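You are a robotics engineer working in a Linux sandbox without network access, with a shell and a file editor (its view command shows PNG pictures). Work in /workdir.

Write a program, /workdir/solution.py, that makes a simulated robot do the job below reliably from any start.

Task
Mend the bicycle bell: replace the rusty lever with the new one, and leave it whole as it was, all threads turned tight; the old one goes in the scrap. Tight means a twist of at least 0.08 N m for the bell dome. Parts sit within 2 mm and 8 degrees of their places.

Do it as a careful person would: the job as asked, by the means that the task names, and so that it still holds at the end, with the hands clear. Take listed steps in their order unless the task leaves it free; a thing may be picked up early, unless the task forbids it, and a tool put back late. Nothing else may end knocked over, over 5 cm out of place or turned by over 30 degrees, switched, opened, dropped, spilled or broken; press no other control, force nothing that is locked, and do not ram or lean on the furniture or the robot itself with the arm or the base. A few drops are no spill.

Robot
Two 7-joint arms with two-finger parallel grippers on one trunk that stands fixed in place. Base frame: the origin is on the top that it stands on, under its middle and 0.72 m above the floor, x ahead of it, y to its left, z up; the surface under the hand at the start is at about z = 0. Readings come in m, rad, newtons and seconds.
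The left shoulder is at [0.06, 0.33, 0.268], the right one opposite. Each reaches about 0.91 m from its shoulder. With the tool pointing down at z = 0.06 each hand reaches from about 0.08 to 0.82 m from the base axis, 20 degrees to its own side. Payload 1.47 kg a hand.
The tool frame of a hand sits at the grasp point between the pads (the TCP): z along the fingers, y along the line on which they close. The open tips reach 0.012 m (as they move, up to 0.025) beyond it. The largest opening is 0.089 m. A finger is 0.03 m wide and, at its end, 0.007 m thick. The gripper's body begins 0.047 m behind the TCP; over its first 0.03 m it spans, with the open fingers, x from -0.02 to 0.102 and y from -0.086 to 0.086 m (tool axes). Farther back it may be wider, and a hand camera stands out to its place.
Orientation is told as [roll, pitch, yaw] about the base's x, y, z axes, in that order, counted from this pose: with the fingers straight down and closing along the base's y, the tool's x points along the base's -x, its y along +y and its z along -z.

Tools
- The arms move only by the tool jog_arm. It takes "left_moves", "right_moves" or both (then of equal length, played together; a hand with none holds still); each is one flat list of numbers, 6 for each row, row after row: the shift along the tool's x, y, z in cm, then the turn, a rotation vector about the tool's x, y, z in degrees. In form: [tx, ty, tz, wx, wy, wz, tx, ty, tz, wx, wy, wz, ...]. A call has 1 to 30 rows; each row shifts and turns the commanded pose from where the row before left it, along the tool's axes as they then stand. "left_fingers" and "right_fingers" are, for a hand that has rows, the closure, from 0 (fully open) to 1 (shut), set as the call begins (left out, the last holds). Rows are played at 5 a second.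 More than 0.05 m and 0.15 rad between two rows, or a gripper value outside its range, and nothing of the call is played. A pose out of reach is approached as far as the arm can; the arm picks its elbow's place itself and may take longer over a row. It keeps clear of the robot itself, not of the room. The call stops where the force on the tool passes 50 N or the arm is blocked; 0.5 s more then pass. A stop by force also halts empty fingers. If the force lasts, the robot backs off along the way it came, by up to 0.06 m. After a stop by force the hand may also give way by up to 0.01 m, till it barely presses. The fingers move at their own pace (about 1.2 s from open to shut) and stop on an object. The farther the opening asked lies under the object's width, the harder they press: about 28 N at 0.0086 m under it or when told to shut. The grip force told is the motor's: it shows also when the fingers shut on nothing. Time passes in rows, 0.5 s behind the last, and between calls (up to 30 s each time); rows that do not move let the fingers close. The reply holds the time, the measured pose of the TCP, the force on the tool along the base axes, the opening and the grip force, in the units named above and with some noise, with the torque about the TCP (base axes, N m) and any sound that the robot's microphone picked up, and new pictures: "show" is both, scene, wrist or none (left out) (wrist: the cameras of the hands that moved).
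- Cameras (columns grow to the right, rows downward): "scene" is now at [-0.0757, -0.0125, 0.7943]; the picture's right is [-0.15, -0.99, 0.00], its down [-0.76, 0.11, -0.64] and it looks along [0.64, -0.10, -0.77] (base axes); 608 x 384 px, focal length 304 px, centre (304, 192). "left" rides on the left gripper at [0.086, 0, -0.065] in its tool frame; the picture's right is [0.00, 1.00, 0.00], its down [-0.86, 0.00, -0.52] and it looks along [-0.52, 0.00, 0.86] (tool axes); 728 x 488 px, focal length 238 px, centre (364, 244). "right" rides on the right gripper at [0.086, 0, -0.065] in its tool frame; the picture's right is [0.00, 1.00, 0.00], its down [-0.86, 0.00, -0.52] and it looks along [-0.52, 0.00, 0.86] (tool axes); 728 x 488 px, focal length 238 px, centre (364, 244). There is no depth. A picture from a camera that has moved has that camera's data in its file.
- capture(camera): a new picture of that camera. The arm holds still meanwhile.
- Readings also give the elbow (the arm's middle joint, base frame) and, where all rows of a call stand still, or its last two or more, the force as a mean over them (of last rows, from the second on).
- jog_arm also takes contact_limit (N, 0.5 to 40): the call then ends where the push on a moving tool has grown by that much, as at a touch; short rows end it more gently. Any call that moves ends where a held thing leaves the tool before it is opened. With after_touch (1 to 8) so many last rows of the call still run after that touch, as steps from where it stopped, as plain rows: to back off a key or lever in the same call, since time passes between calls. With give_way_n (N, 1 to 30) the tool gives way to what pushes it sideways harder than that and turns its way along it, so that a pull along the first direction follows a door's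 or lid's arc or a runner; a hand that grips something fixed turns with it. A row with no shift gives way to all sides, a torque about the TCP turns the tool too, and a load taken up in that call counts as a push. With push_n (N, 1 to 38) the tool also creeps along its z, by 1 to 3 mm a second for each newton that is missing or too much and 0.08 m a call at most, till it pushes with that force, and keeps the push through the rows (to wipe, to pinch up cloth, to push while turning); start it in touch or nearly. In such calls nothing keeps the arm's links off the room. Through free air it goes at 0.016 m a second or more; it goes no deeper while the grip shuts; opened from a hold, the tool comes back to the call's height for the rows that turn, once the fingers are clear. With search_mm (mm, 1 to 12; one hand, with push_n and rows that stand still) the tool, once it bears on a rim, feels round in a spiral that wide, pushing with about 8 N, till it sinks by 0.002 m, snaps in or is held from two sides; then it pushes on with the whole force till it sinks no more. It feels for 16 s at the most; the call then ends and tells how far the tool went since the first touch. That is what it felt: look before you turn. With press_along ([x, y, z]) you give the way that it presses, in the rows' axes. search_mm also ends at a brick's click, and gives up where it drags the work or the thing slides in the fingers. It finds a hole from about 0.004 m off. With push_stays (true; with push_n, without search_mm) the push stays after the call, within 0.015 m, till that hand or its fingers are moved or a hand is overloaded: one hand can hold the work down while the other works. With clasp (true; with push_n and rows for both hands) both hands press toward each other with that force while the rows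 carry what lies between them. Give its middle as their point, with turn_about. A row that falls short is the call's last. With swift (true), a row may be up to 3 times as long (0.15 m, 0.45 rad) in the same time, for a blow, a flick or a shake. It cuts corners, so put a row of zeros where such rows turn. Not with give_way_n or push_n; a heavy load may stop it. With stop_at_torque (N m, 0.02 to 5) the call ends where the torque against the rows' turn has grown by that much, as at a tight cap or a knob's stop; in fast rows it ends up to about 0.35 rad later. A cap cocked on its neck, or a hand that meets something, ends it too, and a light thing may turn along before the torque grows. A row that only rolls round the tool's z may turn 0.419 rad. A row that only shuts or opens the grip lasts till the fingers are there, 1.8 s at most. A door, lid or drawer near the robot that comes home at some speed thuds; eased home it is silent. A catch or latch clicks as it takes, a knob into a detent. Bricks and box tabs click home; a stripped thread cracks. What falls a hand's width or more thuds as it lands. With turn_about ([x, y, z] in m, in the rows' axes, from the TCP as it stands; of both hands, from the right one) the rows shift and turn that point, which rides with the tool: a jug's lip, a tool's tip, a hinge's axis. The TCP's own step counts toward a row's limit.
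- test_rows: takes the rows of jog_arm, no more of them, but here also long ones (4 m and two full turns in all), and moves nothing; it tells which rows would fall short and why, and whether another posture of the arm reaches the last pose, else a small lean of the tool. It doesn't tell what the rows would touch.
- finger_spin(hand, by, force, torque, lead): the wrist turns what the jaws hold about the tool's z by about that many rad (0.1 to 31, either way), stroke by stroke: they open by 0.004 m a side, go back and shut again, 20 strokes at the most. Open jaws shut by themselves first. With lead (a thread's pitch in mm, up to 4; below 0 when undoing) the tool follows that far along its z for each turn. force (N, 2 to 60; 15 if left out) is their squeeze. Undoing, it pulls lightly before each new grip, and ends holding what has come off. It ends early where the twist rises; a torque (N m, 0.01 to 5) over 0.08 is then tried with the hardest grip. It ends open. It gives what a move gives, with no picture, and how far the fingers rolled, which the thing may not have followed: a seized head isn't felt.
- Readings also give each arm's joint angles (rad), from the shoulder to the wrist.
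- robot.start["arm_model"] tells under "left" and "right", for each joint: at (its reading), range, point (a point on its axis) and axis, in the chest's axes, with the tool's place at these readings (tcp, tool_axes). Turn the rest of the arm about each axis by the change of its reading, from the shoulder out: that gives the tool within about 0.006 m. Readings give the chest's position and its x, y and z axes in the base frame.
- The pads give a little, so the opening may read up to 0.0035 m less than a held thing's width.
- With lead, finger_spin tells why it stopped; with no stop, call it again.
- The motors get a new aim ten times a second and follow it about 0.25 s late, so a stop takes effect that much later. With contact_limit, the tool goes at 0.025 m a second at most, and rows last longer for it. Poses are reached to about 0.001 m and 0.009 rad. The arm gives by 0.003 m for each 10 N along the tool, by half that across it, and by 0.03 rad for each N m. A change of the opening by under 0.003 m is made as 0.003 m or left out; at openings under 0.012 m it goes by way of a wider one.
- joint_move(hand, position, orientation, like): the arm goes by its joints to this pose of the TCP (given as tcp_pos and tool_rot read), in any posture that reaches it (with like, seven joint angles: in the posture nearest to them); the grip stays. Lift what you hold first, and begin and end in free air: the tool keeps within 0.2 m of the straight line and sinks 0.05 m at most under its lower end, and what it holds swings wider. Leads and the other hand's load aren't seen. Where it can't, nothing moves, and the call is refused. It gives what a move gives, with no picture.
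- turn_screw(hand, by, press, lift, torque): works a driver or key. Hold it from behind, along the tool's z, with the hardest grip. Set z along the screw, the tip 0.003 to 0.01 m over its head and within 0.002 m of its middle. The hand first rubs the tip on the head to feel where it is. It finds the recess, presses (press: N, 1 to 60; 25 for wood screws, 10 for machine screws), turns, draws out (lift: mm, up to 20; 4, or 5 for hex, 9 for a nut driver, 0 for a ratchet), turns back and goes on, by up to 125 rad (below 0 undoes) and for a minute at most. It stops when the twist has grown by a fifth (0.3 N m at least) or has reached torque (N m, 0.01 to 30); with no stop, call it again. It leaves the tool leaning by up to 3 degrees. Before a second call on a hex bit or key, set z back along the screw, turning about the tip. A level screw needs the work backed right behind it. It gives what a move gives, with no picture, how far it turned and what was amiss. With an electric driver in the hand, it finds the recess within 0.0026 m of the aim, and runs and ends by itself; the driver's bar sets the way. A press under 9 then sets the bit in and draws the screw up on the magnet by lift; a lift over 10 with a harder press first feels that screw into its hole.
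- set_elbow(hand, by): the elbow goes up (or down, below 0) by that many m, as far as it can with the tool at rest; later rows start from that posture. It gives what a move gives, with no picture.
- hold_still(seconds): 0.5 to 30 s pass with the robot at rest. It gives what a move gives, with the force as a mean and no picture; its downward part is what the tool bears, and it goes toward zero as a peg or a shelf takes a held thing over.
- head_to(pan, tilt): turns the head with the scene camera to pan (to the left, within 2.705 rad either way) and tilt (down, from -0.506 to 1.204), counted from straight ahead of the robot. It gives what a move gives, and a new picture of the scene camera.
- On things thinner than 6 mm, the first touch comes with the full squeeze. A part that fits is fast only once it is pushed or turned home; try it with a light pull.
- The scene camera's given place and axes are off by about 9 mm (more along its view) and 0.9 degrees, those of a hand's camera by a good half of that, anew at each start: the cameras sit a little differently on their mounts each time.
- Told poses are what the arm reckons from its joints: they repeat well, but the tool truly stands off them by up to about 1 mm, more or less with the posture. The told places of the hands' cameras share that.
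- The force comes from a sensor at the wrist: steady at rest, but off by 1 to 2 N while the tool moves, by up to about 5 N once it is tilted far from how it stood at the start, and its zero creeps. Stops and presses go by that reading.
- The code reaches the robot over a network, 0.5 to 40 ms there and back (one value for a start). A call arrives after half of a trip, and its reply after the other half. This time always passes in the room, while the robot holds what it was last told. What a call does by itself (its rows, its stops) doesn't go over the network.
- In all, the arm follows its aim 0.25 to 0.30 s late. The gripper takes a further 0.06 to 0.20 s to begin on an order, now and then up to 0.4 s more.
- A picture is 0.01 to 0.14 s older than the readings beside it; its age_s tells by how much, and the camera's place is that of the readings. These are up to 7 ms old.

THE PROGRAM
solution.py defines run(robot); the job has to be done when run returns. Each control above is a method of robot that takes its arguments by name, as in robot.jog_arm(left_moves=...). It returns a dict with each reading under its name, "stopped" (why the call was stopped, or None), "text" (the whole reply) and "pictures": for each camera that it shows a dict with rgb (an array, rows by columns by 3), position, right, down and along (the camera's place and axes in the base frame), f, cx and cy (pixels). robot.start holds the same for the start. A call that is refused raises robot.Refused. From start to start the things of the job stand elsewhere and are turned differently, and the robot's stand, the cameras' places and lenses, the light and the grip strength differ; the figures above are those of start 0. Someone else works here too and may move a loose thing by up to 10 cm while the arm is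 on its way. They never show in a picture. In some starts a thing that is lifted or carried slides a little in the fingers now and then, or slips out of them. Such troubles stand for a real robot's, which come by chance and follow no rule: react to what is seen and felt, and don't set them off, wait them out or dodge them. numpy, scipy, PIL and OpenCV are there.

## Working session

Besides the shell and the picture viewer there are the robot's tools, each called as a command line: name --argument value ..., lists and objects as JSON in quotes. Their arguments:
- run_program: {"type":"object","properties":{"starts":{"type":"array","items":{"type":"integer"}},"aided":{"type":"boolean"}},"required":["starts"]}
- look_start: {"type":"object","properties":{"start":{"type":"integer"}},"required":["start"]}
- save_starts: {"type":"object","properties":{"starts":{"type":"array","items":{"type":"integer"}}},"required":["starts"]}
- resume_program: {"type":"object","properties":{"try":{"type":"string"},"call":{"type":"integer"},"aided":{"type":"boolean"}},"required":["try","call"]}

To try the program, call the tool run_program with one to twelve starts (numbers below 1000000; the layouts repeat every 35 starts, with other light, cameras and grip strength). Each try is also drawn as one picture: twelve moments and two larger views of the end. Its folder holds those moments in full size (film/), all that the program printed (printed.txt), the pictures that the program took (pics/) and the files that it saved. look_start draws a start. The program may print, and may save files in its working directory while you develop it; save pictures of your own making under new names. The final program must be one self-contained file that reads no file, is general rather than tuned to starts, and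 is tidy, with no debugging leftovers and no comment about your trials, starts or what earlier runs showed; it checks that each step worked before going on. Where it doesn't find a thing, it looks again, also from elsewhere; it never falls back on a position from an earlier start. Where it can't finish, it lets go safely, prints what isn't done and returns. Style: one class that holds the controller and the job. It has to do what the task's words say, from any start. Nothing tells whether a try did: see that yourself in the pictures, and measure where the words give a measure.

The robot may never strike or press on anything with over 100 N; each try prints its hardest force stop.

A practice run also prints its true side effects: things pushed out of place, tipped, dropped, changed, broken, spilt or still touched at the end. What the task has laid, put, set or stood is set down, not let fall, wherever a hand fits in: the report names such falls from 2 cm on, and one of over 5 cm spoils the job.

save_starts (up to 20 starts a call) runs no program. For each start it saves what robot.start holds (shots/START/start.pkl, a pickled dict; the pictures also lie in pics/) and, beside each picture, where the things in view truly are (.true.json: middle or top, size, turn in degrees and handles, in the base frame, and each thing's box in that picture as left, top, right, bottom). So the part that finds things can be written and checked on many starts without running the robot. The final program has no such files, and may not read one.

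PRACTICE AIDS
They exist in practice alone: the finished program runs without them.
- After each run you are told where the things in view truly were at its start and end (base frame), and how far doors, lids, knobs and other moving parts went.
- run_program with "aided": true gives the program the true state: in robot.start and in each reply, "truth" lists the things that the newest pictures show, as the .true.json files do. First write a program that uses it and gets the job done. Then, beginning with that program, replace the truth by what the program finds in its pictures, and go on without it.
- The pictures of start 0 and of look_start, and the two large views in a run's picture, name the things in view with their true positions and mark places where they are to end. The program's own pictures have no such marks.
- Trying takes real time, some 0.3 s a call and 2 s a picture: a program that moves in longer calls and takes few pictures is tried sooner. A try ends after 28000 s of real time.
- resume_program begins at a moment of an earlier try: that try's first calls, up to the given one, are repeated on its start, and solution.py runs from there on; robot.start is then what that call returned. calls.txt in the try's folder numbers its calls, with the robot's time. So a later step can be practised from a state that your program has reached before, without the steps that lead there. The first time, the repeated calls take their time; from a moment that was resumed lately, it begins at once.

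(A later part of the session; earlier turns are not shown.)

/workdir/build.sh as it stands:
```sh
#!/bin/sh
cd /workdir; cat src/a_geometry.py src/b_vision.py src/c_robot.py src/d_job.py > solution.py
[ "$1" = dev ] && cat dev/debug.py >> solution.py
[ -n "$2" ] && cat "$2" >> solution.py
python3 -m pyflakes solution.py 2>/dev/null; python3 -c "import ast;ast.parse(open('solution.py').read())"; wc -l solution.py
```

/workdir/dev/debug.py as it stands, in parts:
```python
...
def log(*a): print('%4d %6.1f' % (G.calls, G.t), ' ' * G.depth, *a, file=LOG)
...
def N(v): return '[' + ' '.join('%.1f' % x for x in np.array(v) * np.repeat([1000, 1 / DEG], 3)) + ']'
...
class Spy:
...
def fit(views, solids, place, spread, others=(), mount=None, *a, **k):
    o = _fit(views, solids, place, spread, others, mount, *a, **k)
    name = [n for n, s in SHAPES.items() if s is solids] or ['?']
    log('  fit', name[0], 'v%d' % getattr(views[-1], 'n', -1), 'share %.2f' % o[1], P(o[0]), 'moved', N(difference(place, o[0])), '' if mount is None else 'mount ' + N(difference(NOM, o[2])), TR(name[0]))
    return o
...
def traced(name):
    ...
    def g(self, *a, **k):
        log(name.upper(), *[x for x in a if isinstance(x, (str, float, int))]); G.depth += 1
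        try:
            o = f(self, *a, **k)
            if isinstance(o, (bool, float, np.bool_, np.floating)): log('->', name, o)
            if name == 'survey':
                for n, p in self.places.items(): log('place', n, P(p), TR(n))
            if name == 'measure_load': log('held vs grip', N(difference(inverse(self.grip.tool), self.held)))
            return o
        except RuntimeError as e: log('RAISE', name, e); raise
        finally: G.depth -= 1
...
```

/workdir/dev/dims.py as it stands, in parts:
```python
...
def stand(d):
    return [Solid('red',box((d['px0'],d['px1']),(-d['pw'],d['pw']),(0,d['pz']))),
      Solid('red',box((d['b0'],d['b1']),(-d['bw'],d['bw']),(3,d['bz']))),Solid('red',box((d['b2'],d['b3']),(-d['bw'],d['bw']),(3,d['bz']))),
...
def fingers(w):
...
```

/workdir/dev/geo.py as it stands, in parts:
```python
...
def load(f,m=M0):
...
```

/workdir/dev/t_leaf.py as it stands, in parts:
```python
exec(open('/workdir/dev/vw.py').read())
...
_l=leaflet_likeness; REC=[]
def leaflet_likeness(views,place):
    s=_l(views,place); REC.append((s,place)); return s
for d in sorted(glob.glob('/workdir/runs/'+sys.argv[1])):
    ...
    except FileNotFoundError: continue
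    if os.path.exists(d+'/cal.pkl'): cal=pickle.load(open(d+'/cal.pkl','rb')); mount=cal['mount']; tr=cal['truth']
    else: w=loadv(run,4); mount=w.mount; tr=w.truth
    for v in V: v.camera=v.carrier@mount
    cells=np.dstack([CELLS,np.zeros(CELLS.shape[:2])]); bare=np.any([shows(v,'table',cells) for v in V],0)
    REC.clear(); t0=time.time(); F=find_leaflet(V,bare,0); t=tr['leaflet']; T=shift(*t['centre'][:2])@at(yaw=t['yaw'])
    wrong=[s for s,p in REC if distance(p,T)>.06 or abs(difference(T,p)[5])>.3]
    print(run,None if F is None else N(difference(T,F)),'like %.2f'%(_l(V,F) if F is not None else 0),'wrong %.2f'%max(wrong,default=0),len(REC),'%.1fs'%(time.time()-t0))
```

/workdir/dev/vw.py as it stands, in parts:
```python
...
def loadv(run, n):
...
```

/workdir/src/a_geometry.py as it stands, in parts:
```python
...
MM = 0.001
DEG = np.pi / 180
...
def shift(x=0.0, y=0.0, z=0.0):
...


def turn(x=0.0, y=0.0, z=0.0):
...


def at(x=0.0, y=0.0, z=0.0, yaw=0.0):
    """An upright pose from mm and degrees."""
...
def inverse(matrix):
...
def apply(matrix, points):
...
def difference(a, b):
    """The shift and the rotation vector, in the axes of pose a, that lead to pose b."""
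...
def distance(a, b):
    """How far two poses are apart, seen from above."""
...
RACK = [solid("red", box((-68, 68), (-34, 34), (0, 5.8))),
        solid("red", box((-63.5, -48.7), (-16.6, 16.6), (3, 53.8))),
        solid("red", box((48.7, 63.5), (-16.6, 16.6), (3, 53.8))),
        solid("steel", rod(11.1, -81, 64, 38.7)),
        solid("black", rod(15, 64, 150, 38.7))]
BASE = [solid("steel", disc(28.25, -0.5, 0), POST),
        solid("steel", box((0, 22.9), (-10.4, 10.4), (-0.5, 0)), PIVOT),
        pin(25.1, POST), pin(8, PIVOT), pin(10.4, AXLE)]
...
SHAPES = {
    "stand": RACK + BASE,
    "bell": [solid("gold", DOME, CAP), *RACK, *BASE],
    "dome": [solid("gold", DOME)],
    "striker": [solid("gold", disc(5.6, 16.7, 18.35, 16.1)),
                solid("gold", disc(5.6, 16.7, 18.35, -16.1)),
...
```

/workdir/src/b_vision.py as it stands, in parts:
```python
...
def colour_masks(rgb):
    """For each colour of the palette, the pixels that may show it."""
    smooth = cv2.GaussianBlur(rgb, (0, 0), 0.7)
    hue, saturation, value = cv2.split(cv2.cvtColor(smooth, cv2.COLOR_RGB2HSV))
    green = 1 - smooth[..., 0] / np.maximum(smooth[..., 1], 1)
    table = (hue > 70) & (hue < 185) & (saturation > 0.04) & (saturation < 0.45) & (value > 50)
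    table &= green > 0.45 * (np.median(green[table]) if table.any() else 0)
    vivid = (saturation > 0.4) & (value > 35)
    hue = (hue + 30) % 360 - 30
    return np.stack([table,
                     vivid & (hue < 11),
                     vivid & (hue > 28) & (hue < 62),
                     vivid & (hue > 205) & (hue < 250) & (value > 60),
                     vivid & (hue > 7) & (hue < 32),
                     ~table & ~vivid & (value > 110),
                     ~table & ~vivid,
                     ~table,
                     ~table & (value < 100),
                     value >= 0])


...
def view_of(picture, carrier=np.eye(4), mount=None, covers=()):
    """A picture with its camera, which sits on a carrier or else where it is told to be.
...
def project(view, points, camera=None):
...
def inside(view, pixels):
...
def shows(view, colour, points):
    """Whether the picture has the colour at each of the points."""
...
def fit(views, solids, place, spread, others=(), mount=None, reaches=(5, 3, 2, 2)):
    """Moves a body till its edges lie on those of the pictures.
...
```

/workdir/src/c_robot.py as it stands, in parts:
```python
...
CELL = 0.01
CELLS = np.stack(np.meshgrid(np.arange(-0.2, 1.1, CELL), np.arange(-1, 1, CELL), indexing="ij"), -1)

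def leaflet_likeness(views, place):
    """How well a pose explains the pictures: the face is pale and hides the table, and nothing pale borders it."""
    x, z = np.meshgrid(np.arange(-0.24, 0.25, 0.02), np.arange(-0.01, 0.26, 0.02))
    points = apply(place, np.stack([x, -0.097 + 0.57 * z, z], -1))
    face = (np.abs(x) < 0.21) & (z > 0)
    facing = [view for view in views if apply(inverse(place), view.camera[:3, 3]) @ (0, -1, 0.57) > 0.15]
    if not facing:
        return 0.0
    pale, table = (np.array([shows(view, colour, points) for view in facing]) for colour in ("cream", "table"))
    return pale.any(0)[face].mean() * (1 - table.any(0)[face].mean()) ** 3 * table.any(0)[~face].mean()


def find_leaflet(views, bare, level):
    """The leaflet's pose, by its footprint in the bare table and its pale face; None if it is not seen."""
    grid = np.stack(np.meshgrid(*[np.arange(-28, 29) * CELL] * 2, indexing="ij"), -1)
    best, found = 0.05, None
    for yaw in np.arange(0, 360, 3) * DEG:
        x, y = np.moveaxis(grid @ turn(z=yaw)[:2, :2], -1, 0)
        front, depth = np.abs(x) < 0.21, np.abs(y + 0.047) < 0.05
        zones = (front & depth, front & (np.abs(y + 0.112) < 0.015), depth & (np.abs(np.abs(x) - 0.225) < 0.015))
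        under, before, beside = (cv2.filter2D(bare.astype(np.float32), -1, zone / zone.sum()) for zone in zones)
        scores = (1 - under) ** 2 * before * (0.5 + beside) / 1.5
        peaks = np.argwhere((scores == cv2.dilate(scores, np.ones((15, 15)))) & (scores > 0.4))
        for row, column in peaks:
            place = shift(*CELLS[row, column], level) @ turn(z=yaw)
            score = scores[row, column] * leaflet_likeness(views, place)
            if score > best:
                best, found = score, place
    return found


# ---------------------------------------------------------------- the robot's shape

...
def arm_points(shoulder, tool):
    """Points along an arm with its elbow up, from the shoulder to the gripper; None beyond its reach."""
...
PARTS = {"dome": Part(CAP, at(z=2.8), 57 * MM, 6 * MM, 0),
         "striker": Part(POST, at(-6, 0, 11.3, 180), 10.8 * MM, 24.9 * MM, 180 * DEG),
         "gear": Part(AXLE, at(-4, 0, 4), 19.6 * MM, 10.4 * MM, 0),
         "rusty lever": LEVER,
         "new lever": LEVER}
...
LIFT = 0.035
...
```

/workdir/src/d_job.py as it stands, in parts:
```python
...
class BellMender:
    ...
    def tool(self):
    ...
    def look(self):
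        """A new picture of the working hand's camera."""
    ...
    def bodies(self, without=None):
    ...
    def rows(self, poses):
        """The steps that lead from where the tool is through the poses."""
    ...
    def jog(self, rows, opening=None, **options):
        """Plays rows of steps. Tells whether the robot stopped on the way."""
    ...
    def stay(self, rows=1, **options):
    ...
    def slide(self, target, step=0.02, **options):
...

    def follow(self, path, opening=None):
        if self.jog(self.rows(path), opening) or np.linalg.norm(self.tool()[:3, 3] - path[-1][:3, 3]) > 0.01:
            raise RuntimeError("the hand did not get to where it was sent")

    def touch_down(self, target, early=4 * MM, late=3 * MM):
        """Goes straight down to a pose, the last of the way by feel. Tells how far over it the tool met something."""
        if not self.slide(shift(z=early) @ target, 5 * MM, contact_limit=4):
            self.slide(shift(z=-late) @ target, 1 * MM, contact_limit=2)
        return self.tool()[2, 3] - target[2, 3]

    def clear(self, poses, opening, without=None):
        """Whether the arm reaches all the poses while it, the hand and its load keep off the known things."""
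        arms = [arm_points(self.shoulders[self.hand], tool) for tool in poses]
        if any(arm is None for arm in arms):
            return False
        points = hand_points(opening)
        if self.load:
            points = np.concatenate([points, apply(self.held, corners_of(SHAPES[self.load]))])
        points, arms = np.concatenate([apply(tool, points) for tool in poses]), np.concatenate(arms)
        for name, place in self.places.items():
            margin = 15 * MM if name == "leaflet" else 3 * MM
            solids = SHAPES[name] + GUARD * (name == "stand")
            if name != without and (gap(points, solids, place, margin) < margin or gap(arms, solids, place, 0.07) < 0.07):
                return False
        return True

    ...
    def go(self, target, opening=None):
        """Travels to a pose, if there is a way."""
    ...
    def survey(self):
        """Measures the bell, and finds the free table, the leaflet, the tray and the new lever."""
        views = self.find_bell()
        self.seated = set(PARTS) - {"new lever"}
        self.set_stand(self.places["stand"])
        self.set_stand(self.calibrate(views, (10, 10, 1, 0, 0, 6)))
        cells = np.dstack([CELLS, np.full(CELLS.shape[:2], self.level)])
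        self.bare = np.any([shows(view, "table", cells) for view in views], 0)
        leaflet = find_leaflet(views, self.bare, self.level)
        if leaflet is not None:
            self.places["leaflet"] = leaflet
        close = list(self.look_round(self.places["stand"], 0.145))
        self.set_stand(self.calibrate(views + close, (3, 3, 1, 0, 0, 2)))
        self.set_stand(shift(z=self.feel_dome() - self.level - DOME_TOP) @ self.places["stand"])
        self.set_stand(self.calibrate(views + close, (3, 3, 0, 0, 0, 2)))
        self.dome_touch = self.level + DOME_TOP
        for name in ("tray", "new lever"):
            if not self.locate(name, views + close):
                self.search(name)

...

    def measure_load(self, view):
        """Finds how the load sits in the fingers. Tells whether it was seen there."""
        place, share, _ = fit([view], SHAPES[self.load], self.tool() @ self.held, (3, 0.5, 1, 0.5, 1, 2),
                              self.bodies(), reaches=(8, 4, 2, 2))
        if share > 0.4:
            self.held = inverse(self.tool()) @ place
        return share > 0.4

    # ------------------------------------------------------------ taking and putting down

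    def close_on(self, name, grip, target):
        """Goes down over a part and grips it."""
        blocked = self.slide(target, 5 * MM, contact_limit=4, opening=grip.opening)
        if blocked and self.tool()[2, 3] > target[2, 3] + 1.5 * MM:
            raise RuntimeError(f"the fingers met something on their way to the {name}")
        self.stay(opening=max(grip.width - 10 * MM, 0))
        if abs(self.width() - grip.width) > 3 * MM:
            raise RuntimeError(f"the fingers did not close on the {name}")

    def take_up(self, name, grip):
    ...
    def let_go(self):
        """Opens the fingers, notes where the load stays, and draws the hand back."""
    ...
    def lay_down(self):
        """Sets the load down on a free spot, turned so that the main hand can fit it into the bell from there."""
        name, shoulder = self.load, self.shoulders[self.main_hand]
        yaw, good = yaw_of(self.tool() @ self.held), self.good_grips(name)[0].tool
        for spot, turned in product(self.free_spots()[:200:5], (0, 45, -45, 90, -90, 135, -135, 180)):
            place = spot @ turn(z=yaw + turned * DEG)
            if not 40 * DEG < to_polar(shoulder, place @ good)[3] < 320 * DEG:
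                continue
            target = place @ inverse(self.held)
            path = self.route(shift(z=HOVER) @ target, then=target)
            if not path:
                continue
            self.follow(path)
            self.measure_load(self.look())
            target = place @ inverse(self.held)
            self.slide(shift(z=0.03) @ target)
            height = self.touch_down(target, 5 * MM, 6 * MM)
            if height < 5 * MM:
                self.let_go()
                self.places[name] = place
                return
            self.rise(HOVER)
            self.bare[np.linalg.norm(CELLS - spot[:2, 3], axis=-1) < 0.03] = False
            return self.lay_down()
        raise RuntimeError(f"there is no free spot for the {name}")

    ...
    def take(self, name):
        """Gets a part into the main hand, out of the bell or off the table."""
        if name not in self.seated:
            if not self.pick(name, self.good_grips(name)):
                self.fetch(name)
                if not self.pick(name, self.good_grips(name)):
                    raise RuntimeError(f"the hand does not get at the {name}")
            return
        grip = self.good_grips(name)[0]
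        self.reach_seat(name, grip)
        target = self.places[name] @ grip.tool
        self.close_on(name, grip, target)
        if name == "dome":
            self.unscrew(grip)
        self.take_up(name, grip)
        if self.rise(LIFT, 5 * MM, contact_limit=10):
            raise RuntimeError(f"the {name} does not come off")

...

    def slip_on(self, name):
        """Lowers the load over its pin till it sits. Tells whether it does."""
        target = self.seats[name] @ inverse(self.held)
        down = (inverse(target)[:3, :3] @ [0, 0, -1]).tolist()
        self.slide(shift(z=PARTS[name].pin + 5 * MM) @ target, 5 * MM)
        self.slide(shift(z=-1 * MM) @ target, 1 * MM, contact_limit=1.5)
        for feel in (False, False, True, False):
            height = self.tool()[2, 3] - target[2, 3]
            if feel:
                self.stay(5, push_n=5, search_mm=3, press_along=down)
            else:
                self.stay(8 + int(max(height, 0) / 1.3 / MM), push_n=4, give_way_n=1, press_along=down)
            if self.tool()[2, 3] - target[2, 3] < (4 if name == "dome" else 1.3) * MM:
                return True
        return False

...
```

View /workdir/view/a.png

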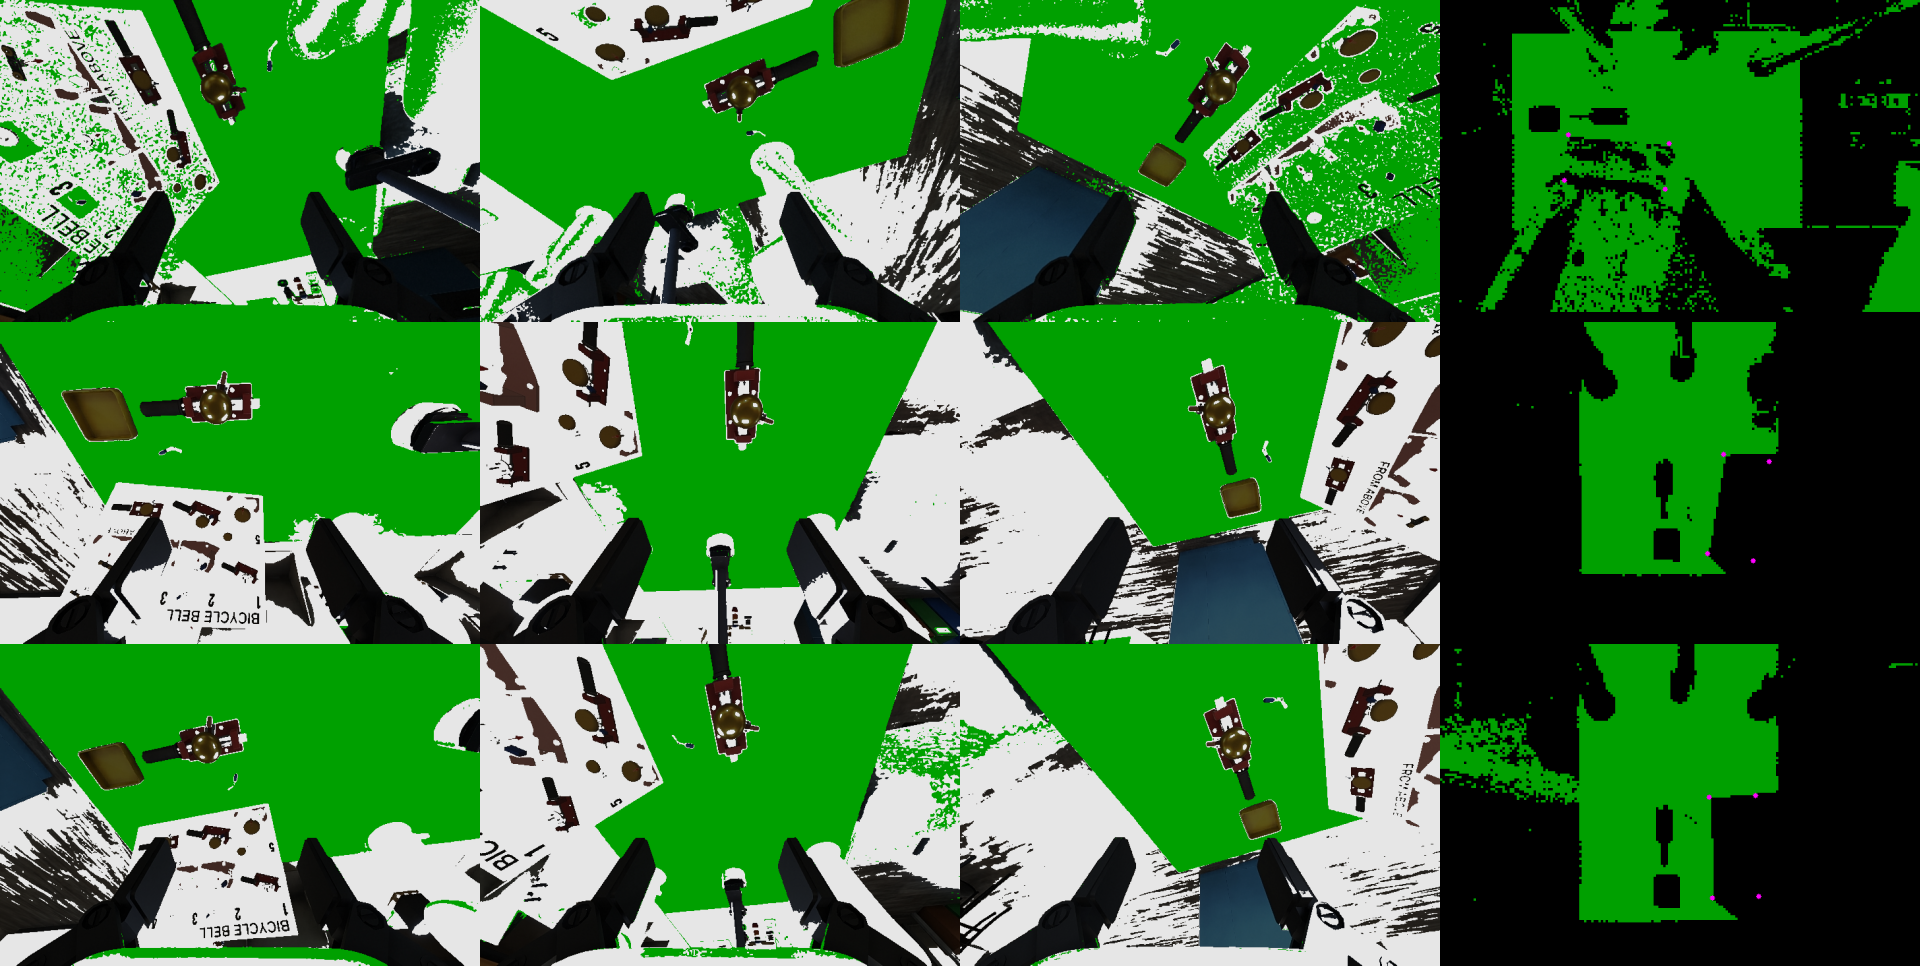

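```bash
cd /workdir && cat > /tmp/a.py <<'EOF'
exec(open('/workdir/dev/vw.py').read())
import json
def stats(v,stand,T,tag):
    sm=cv2.GaussianBlur(v.rgb,(0,0),.7); g=1-sm[...,0]/np.maximum(sm[...,1],1); hue,sat,val=cv2.split(cv2.cvtColor(sm,cv2.COLOR_RGB2HSV))
    cand=(hue>70)&(hue<185)&(sat>.04)&(sat<.45)&(val>50)
    def samp(pts):
        px=project(v,pts); ok=inside(v,px); c,r=px[ok].round().astype(int).T; return g[r,c],val[r,c],sat[r,c],cand[r,c]
    x,z=np.meshgrid(np.arange(-.2,.2,.01),np.arange(.01,.15,.01)); gl,vl,sl,_=samp(apply(T,np.stack([x,-.097+.57*z,z],-1).reshape(-1,3))); gl=gl[(vl>120)&(sl<.25)]
    x,y=np.meshgrid(np.arange(-.2,.2,.01),np.arange(-.15,.07,.01)); gt,vt,st,c=samp(apply(stand,np.stack([x,y,0*x],-1).reshape(-1,3))); gt=gt[c&(vt>100)]
    if len(gl)>150 and len(gt)>150: return [tag,*np.percentile(gl,[50,85]),*np.percentile(gt,[15,50]),np.median(g[cand]),np.percentile(g[cand],85)]
R=[]
for s in range(35):
    st=pickle.load(open('/workdir/shots/%d/start.pkl'%s,'rb')); th={}
    for f in glob.glob('/workdir/shots/%d/**/*.true.json'%s,recursive=True):
        for t in json.load(open(f))['things']:
            if not(t['name']=='leaflet' and t['yaw']==180): th[t['name']]=t
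    if 'leaflet' not in th or 'bell dome' not in th: continue
    S,T=(shift(*th[n]['centre'][:2])@at(yaw=th[n]['yaw']) for n in('bell dome','leaflet'))
    for c,p in st['pictures'].items():
        R.append(stats(view_of(p),S,T,'%d%s'%(s,c[0])))
for d in glob.glob('/workdir/runs/020*'):
    cal=pickle.load(open(d+'/cal.pkl','rb')); t=cal['truth']['leaflet']; T=shift(*t['centre'][:2])@at(yaw=t['yaw'])
    for n in range(4): R.append(stats(loadv(os.path.basename(d),n),cal['stand'],T,d[-2:]+'v%d'%n))
R=[r for r in R if r]; print(len(R)); print('tag leaf50 leaf85 tab15 tab50 med p85 | leaf85/p85 tab15/p85')
R.sort(key=lambda r:-r[2]/r[6])
for r in R[:12]: print(r[0],np.round(r[1:],3),'%.2f %.2f'%(r[2]/r[6],r[3]/r[6]))
print(); R.sort(key=lambda r:r[3]/r[6])
for r in R[:12]: print(r[0],np.round(r[1:],3),'%.2f %.2f'%(r[2]/r[6],r[3]/r[6]))
A=np.array([r[1:] for r in R]); print(np.percentile(A,[0,5,50,95,100],axis=0).round(3))
EOF
python3 /tmp/a.py
```

```text
126
tag leaf50 leaf85 tab15 tab50 med p85 | leaf85/p85 tab15/p85
6s [-0.003  0.094  0.108  0.118  0.132  0.152] 0.62 0.71
27s [0.015 0.123 0.163 0.173 0.177 0.204] 0.60 0.80
28s [0.006 0.066 0.17  0.192 0.198 0.224] 0.30 0.76
26s [-0.015  0.065  0.16   0.184  0.189  0.218] 0.30 0.73
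t9v1 [0.039 0.054 0.173 0.198 0.164 0.202] 0.27 0.86
12s [0.014 0.056 0.164 0.181 0.186 0.212] 0.26 0.77
9r [0.038 0.047 0.171 0.192 0.079 0.183] 0.26 0.94
25r [0.047 0.054 0.183 0.206 0.187 0.212] 0.26 0.86
5s [0.004 0.054 0.18  0.191 0.203 0.225] 0.24 0.80
18s [-0.029  0.049  0.148  0.17   0.178  0.209] 0.23 0.71
t9v3 [0.036 0.045 0.183 0.201 0.072 0.195] 0.23 0.94
14l [0.032 0.042 0.176 0.197 0.144 0.188] 0.22 0.93

30s [-0.002  0.007  0.052  0.203  0.181  0.214] 0.03 0.25
28l [-0.001  0.001  0.05   0.091  0.084  0.156] 0.00 0.32
7l [-0.085 -0.077  0.049  0.065  0.075  0.1  ] -0.77 0.49
6l [-0.018  0.003  0.101  0.119  0.123  0.161] 0.02 0.63
16l [-0.025 -0.021  0.093  0.108  0.121  0.145] -0.14 0.65
27l [-0.015 -0.001  0.087  0.11   0.115  0.134] -0.01 0.65
10l [-0.032 -0.022  0.111  0.126  0.142  0.17 ] -0.13 0.66
17l [0.008 0.012 0.112 0.13  0.138 0.168] 0.07 0.67
23s [-0.006  0.028  0.115  0.137  0.147  0.171] 0.16 0.67
21l [-0.03  -0.023  0.084  0.119  0.089  0.124] -0.19 0.68
18l [-0.013 -0.007  0.127  0.138  0.149  0.181] -0.04 0.70
18s [-0.029  0.049  0.148  0.17   0.178  0.209] 0.23 0.71
[[-0.099 -0.091  0.049  0.065  0.072  0.1  ]
 [-0.034 -0.023  0.096  0.114  0.088  0.132]
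 [-0.001  0.007  0.139  0.158  0.147  0.171]
 [ 0.032  0.054  0.186  0.203  0.193  0.217]
 [ 0.047  0.123  0.218  0.228  0.221  0.233]]
```

```bash
cd /workdir && sed -i 's/table &= green > 0.45 \* (np.median(green\[table\]) if table.any() else 0)/table \&= green > 0.4 * (np.percentile(green[table], 85) if table.any() else 0)/' src/b_vision.py && grep -n "table &=" src/b_vision.py && python3 - <<'EOF'
p='src/c_robot.py'; s=open(p).read()
s=s.replace('''    """How well a pose explains the pictures: the face is pale and hides the table, and nothing pale borders it."""
    x, z = np.meshgrid(np.arange(-0.24, 0.25, 0.02), np.arange(-0.01, 0.26, 0.02))
    points = apply(place, np.stack([x, -0.097 + 0.57 * z, z], -1))
    face = (np.abs(x) < 0.21) & (z > 0)
    facing = [view for view in views if apply(inverse(place), view.camera[:3, 3]) @ (0, -1, 0.57) > 0.15]
    if not facing:
        return 0.0
    pale, table = (np.array([shows(view, colour, points) for view in facing]) for colour in ("cream", "table"))
    return pale.any(0)[face].mean() * (1 - table.any(0)[face].mean()) ** 3 * table.any(0)[~face].mean()
''','''    """How well a pose explains the pictures: the face is turned to them, is bright, and hides the table."""
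    x, z = np.meshgrid(np.arange(-0.2, 0.21, 0.02), np.arange(0.01, 0.26, 0.02))
    face = apply(place, np.stack([x, -0.097 + 0.57 * z, z], -1))
    facing = [view for view in views if apply(inverse(place), view.camera[:3, 3]) @ (0, -1, 0.57) > 0.15]
    pale, table = (np.any([shows(view, colour, face) for view in facing], 0) for colour in ("cream", "table"))
    return pale.mean() * (1 - table.mean()) ** 6
''')
open(p,'w').write(s)
p='dev/t_leaf.py'; s=open(p).read()
s=s.replace("s=_l(views,place); REC.append((s,place)); return s","s=_l(views,place); f=sys._getframe(1).f_locals; REC.append((s*f['scores'][f['row'],f['column']],place)); return s")
s=s.replace("'like %.2f'%(_l(V,F) if F is not None else 0)","'best %.2f'%max([s for s,p in REC],default=0)")
s=s.replace("'wrong %.2f'%max(wrong,default=0)","'wrong %.2f'%max(wrong,default=0),[N(difference(T,p)) for s,p in REC if wrong and s==max(wrong)][:1]")
open(p,'w').write(s)
EOF
python3 dev/t_leaf.py '020_*'
```

```text
18:    table &= green > 0.4 * (np.percentile(green[table], 85) if table.any() else 0)
020_start14 [-13.3   4.6   0.0   0.0   0.0  -0.0] best 0.32 wrong 0.20 ['[-183.8 102.1   0.0   0.0   0.0 -66.0]'] 27 0.4s
020_start2 [-21.5   4.2   0.0   0.0   0.0  -1.0] best 0.46 wrong 0.31 ['[-179.4 106.0   0.0   0.0   0.0 -70.0]'] 43 0.4s
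020_start26 [-24.8   3.2   0.0   0.0   0.0  -3.0] best 0.40 wrong 0.26 ['[-511.0 -762.3   0.0  -0.0  -0.0 -141.0]'] 20 0.4s
020_start27 [159.9 101.1   0.0   0.0   0.0  77.0] best 0.42 wrong 0.42 ['[159.9 101.1   0.0   0.0   0.0  77.0]'] 29 0.4s
020_start28 [  5.8  -5.2   0.0   0.0   0.0  -2.0] best 0.47 wrong 0.41 ['[-19.7 -734.8   0.0   0.0   0.0 178.0]'] 46 0.4s
020_start4 [ 24.8   5.9   0.0   0.0   0.0  -1.0] best 0.32 wrong 0.30 ['[161.2 110.7   0.0   0.0   0.0  77.0]'] 33 0.4s
020_start5 [-17.7   4.9   0.0   0.0   0.0  -1.0] best 0.44 wrong 0.37 ['[-510.6 -787.9   0.0  -0.0  -0.0 -142.0]'] 32 0.4s
020_start9 [187.8 101.8   0.0   0.0   0.0  65.0] best 0.28 wrong 0.28 ['[187.8 101.8   0.0   0.0   0.0  65.0]'] 46 0.4s
```

```bash
cd /workdir && python3 - <<'EOF'
p='src/c_robot.py'; s=open(p).read()
i=s.index('def leaflet_likeness'); j=s.index("# ---------------------------------------------------------------- the robot's shape")
s=s[:i]+'''def leaflet_likeness(views, place):
    """How well a pose explains the pictures: the face is pale with red drawings, and hides the table."""
    x, z = np.meshgrid(np.arange(-0.2, 0.21, 0.01), np.arange(0.01, 0.26, 0.01))
    face = apply(place, np.stack([x, -0.097 + 0.57 * z, z], -1))
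    pale, red, table = (np.any([shows(view, colour, face) for view in views], 0).mean()
                        for colour in ("cream", "red", "table"))
    return pale * min(red / 0.01, 1) * (1 - table) ** 4


def find_leaflet(views, bare, stand):
    """The pose of the leaflet that faces the stand, by its footprint in the bare table; None if it is not seen."""
    grid = np.stack(np.meshgrid(*[np.arange(-28, 29) * CELL] * 2, indexing="ij"), -1)
    best, found = 0.08, None
    for yaw in np.arange(0, 360, 3) * DEG:
        x, y = np.moveaxis(grid @ turn(z=yaw)[:2, :2], -1, 0)
        front, depth = np.abs(x) < 0.21, np.abs(y + 0.047) < 0.05
        zones = (front & depth, front & (np.abs(y + 0.112) < 0.015), depth & (np.abs(np.abs(x) - 0.225) < 0.015))
        under, before, beside = (cv2.filter2D(bare.astype(np.float32), -1, zone / zone.sum()) for zone in zones)
        x, y = np.moveaxis((stand[:2, 3] - CELLS) @ turn(z=yaw)[:2, :2], -1, 0)
        scores = (1 - under) ** 2 * before * (0.5 + beside) / 1.5 * (np.abs(x) < -1.5 * y) * (np.hypot(x, y) < 0.6)
        for row, column in np.argwhere((scores == cv2.dilate(scores, np.ones((15, 15)))) & (scores > 0.25)):
            place = shift(*CELLS[row, column], stand[2, 3]) @ turn(z=yaw)
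            score = scores[row, column] * leaflet_likeness(views, place)
            if score > best:
                best, found = score, place
    if found is None:
        return None
    return fit(views, SHAPES["leaflet"], found, (20, 5, 0, 0, 0, 2), reaches=(20, 10, 5, 3))[0]


'''+s[j:]
open(p,'w').write(s)
p='dev/t_leaf.py'; s=open(p).read()
s=s.replace("find_leaflet(V,bare,0)","find_leaflet(V,bare,stand)").replace("tr=cal['truth']","tr=cal['truth']; stand=cal['stand']").replace("tr=w.truth","tr=w.truth; stand=w.places['stand']")
open(p,'w').write(s)
EOF
python3 dev/t_leaf.py '020_*'
```

```text
020_start14 [  6.3   5.2   0.3   0.0   0.0   0.1] best 0.38 wrong 0.17 ['[ 66.6  -6.5   0.3   0.0   0.0  12.0]'] 122 0.6s
020_start2 [ -2.4   3.2   0.1   0.0   0.0  -0.4] best 0.50 wrong 0.30 ['[ 64.3  -1.1   0.1   0.0   0.0   5.0]'] 159 0.6s
020_start26 [  1.3   1.5   0.5   0.0   0.0  -1.3] best 0.45 wrong 0.24 ['[-34.7   1.6   0.5   0.0   0.0 -21.0]'] 110 0.6s
020_start27 [  1.8   4.1   0.1   0.0   0.0   0.2] best 0.44 wrong 0.22 ['[125.8  64.5   0.1   0.0   0.0  47.0]'] 97 0.6s
020_start28 [  0.1  -0.5  -0.0   0.0   0.0   0.1] best 0.50 wrong 0.23 ['[-13.8   5.5  -0.0   0.0   0.0 -20.0]'] 101 0.6s
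020_start4 [  1.9   3.0   0.1   0.0   0.0  -0.0] best 0.40 wrong 0.28 ['[-65.1   2.7   0.1   0.0   0.0  -1.0]'] 106 0.6s
020_start5 [  0.3  -2.3   0.3   0.0   0.0  -0.1] best 0.50 wrong 0.29 ['[ 67.2  -4.9   0.3   0.0   0.0   8.0]'] 224 0.7s
020_start9 [ 32.6   2.8  -0.0   0.0   0.0   0.0] best 0.31 wrong 0.23 ['[-64.2  -0.6  -0.0   0.0   0.0  -4.0]'] 123 0.6s
```

```bash
cd /workdir && python3 - <<'EOF'
p='src/d_job.py'; s=open(p).read()
s=s.replace("find_leaflet(views, self.bare, self.level)",'find_leaflet(views, self.bare, self.places["stand"])')
s=s.replace('margin = 15 * MM if name == "leaflet"','margin = 25 * MM if name == "leaflet"')
i=s.index('    def follow('); j=s.index('    def touch_down(')
s=s[:i]+'''    def follow(self, path, opening=None):
        """Travels along a path. The elbow swings out as the hand turns, so it is raised again on the way."""
        for leg in np.array_split(path, len(path) // 16 + 1):
            if self.jog(self.rows(leg), opening) or np.linalg.norm(self.tool()[:3, 3] - leg[-1][:3, 3]) > 0.01:
                raise RuntimeError("the hand did not get to where it was sent")
            arm = arm_points(self.shoulders[self.hand], self.tool())
            if arm is not None and arm[:, 2][7] - self.state[f"{self.hand}_elbow"][2] > 0.015:
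                self.state = self.robot.set_elbow(hand=self.hand, by=0.3)

'''+s[j:]
i=s.index('    def measure_load('); j=s.index('    # ------------------------------------------------------------ taking')
s=s[:i]+'''    def measure_load(self, view):
        """Finds how the load sits in the fingers. Tells whether it was seen there."""
        spread = (3, 1, 0.3, 0.5, 4 if self.load == "striker" else 1, 1)
        fits = [fit([view], SHAPES[self.load], self.tool() @ self.held @ at(x), spread, self.bodies(), reaches=(5, 3, 2, 2))
                for x in (0, -3, 3)]
        place, share, _ = max(fits, key=lambda result: result[1])
        if share > 0.4:
            self.held = inverse(self.tool()) @ place
        return share > 0.4

    def measure_seat(self, name, view):
        """The seat of a part as this very picture shows it."""
        others = [(RACK, self.places["stand"]), *self.bodies("stand")]
        if self.load:
            others.append((SHAPES[self.load], self.tool() @ self.held))
        place, share, _ = fit([view], BASE, self.places["stand"], (0.3, 0.3, 0, 0, 0, 0.1), others, reaches=(3, 2, 2))
        return place @ PARTS[name].seat if share > 0.5 else self.seats[name]

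'''+s[j:]
i=s.index('    def slip_on('); j=s.index('        if name == "dome":\n            self.load, self')
s=s[:i]+'''    def slip_on(self, name, seat):
        """Lowers the load over its pin till it sits. Tells whether it does."""
        target = seat @ inverse(self.held)
        down = (inverse(target)[:3, :3] @ [0, 0, -1]).tolist()
        self.slide(shift(z=PARTS[name].pin + 5 * MM) @ target, 5 * MM)
        self.slide(shift(z=-1 * MM) @ target, 1 * MM, contact_limit=1.5)
        for feel in (False, False, True, False):
            height = self.tool()[2, 3] - target[2, 3]
            if feel:
                self.stay(5, push_n=5, search_mm=3, press_along=down)
            else:
                self.stay(8 + int(max(height, 0) / 1.3 / MM), push_n=4, give_way_n=1, press_along=down)
            if self.tool()[2, 3] - target[2, 3] < (4 if name == "dome" else 1.3) * MM:
                return distance(self.tool() @ self.held, seat) < 4 * MM
        return False

    def install(self, name):
        self.take(name)
        self.measure_load(self.look())
        if not self.go(shift(z=LIFT) @ self.seats[name] @ inverse(self.held)):
            raise RuntimeError(f"the hand does not get the {name} to the bell")
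        view = self.look()
        self.measure_load(view)
        if not self.slip_on(name, self.measure_seat(name, view)):
            raise RuntimeError(f"the {name} does not go onto its pin")
'''+s[j:]
s=s.replace('''        self.let_go()
        self.places[name] = self.seats[name]
        self.seated.add(name)

    def straighten''','''        self.let_go()
        self.places[name] = self.seats[name]
        self.seated.add(name)
        self.look()

    def straighten''')
open(p,'w').write(s)
p='dev/debug.py'; s=open(p).read()
s=s.replace("if s is solids] or ['?']","if s is solids] or ['base']")
s=s.replace("            if name == 'measure_load':","            if name == 'slip_on': log('seat error', N(difference(a[1], self.tool() @ self.held)))\n            if name == 'measure_load':")
open(p,'w').write(s)
EOF
./build.sh dev
```

```text
1290 solution.py
```

run_program --starts '[1,2,9,27,5,7]' --aided true

```text
start 1: the program ran to its end; ended at 131 s after 87 calls; force stops 0; side effects: none; picture: runs/021_start1/film.png
truly, at the start (base frame, m): new lever middle [0.214, -0.209, 0.007], turned -155.0 degrees; bell dome middle [0.28, -0.3, 0.084], turned -90.0 degrees; rusty lever middle [0.252, -0.294, 0.073], turned -90.0 degrees; bikebell scrap top [0.29, -0.56, 0.004], turned -90.0 degrees; scrap middle [0.29, -0.56, 0.012], turned -90.0 degrees; leaflet middle [0.56, -0.322, 0.133], turned -75.0 degrees
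truly, at the end (base frame, m): new lever middle [0.214, -0.209, 0.007], turned -155.0 degrees; double gear middle [0.277, -0.315, 0.072], turned -90.0 degrees; striker middle [0.28, -0.3, 0.075], turned -90.0 degrees; bell dome middle [0.365, -0.309, 0.013], turned 3.0 degrees; rusty lever middle [0.252, -0.294, 0.073], turned -90.0 degrees; bikebell scrap top [0.29, -0.56, 0.004], turned -90.0 degrees; leaflet middle [0.56, -0.322, 0.133], turned -75.0 degrees; scrap middle [0.29, -0.56, 0.012], turned -90.0 degrees
CRASH RuntimeError('the hand did not get to where it was sent')

start 2: the program ran to its end; ended at 650 s after 514 calls; force stops 0; side effects: none; picture: runs/021_start2/film.png
truly, at the start (base frame, m): new lever middle [0.538, 0.091, 0.007], turned -49.0 degrees; bell dome middle [0.509, 0.269, 0.084], turned 45.0 degrees; rusty lever middle [0.525, 0.245, 0.073], turned 45.0 degrees; bikebell scrap top [0.686, 0.46, 0.004], turned 45.0 degrees; leaflet middle [0.365, 0.476, 0.133], turned 58.0 degrees
truly, at the end (base frame, m): new lever middle [0.525, 0.245, 0.073], turned 44.0 degrees; bell dome middle [0.509, 0.269, 0.084], turned 46.0 degrees; rusty lever middle [0.683, 0.469, 0.011], turned 165.0 degrees; bikebell scrap top [0.686, 0.46, 0.004], turned 45.0 degrees; leaflet middle [0.365, 0.476, 0.133], turned 58.0 degrees; scrap middle [0.686, 0.46, 0.012], turned 45.0 degrees

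start 9: the program ran to its end; ended at 248 s after 171 calls; force stops 0; side effects: none; picture: runs/021_start9/film.png
truly, at the start (base frame, m): new lever middle [0.156, -0.311, 0.007], turned -177.0 degrees; bell dome middle [0.28, -0.3, 0.084], turned -90.0 degrees; rusty lever middle [0.252, -0.294, 0.073], turned -90.0 degrees; bikebell scrap top [0.29, -0.56, 0.004], turned -90.0 degrees; leaflet middle [0.475, -0.264, 0.133], turned -95.0 degrees; scrap middle [0.29, -0.56, 0.012], turned -90.0 degrees
truly, at the end (base frame, m): new lever middle [0.399, -0.565, 0.007], turned 158.0 degrees; double gear middle [0.329, -0.079, 0.006], turned -179.0 degrees; striker middle [0.251, -0.121, 0.009], turned -90.0 degrees; bell dome middle [0.319, -0.169, 0.013], turned -43.0 degrees; rusty lever middle [0.283, -0.556, 0.011], turned -152.0 degrees; bikebell scrap top [0.29, -0.56, 0.004], turned -90.0 degrees; scrap middle [0.29, -0.56, 0.012], turned -90.0 degrees; leaflet middle [0.475, -0.264, 0.133], turned -95.0 degrees
CRASH RuntimeError('the new lever slipped out of the fingers')

start 27: the program ran to its end; ended at 456 s after 306 calls; force stops 0; side effects: none; picture: runs/021_start27/film.png
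truly, at the start (base frame, m): new lever middle [0.551, -0.063, 0.007], turned 119.0 degrees; bell dome middle [0.438, 0.127, 0.084], turned 45.0 degrees; rusty lever middle [0.454, 0.104, 0.073], turned 45.0 degrees; bikebell scrap top [0.615, 0.318, 0.004], turned 45.0 degrees; leaflet middle [0.212, 0.237, 0.133], turned 43.0 degrees
truly, at the end (base frame, m): new lever middle [0.454, 0.104, 0.073], turned 45.0 degrees; bell dome middle [0.438, 0.127, 0.084], turned 43.0 degrees; rusty lever middle [0.613, 0.326, 0.011], turned 166.0 degrees; bikebell scrap top [0.615, 0.318, 0.004], turned 45.0 degrees; leaflet middle [0.228, 0.228, 0.133], turned 46.0 degrees; scrap middle [0.615, 0.318, 0.012], turned 45.0 degrees

start 5: the program ran to its end; ended at 266 s after 165 calls; force stops 0; side effects: bikebell lever is still touched; picture: runs/021_start5/film.png
truly, at the start (base frame, m): new lever middle [0.559, -0.186, 0.007], turned 148.0 degrees; bell dome middle [0.55, -0.07, 0.084], turned 0.0 degrees; rusty lever middle [0.544, -0.098, 0.073], turned 0.0 degrees; bikebell scrap top [0.81, -0.06, 0.004], turned 0.0 degrees; leaflet middle [0.626, 0.211, 0.133], turned -14.0 degrees
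truly, at the end (base frame, m): new lever middle [0.544, -0.098, 0.073], turned -1.0 degrees; double gear middle [0.64, -0.16, 0.006], turned 3.0 degrees; striker middle [0.471, -0.16, 0.009], turned 0.0 degrees; bell dome middle [0.55, 0.031, 0.013], turned 47.0 degrees; rusty lever middle [0.815, -0.065, 0.011], turned -11.0 degrees; bikebell scrap top [0.81, -0.06, 0.004], turned 0.0 degrees; scrap middle [0.81, -0.06, 0.012], turned 0.0 degrees; leaflet middle [0.626, 0.211, 0.133], turned -14.0 degrees; leaflet middle [0.45, 0.551, 0.133], turned 180.0 degrees
CRASH RuntimeError('the new lever does not go onto its pin')

start 7: the program ran to its end; ended at 236 s after 155 calls; force stops 0; side effects: bikebell dome is still touched; picture: runs/021_start7/film.png
truly, at the start (base frame, m): new lever middle [0.587, -0.165, 0.007], turned 2.0 degrees; bell dome middle [0.55, -0.07, 0.084], turned 0.0 degrees; rusty lever middle [0.544, -0.098, 0.073], turned 0.0 degrees; bikebell scrap top [0.81, -0.06, 0.004], turned 0.0 degrees; leaflet middle [0.644, 0.253, 0.133], turned 8.0 degrees
truly, at the end (base frame, m): new lever middle [0.587, -0.165, 0.007], turned 2.0 degrees; bell dome middle [0.55, -0.07, 0.086], turned 123.0 degrees; rusty lever middle [0.544, -0.098, 0.073], turned 0.0 degrees; bikebell scrap top [0.81, -0.06, 0.004], turned 0.0 degrees; scrap middle [0.81, -0.06, 0.012], turned 0.0 degrees; leaflet middle [0.644, 0.253, 0.133], turned 8.0 degrees; leaflet middle [0.45, 0.551, 0.133], turned 180.0 degrees
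CRASH RuntimeError('the fingers do not hold the dome')
```

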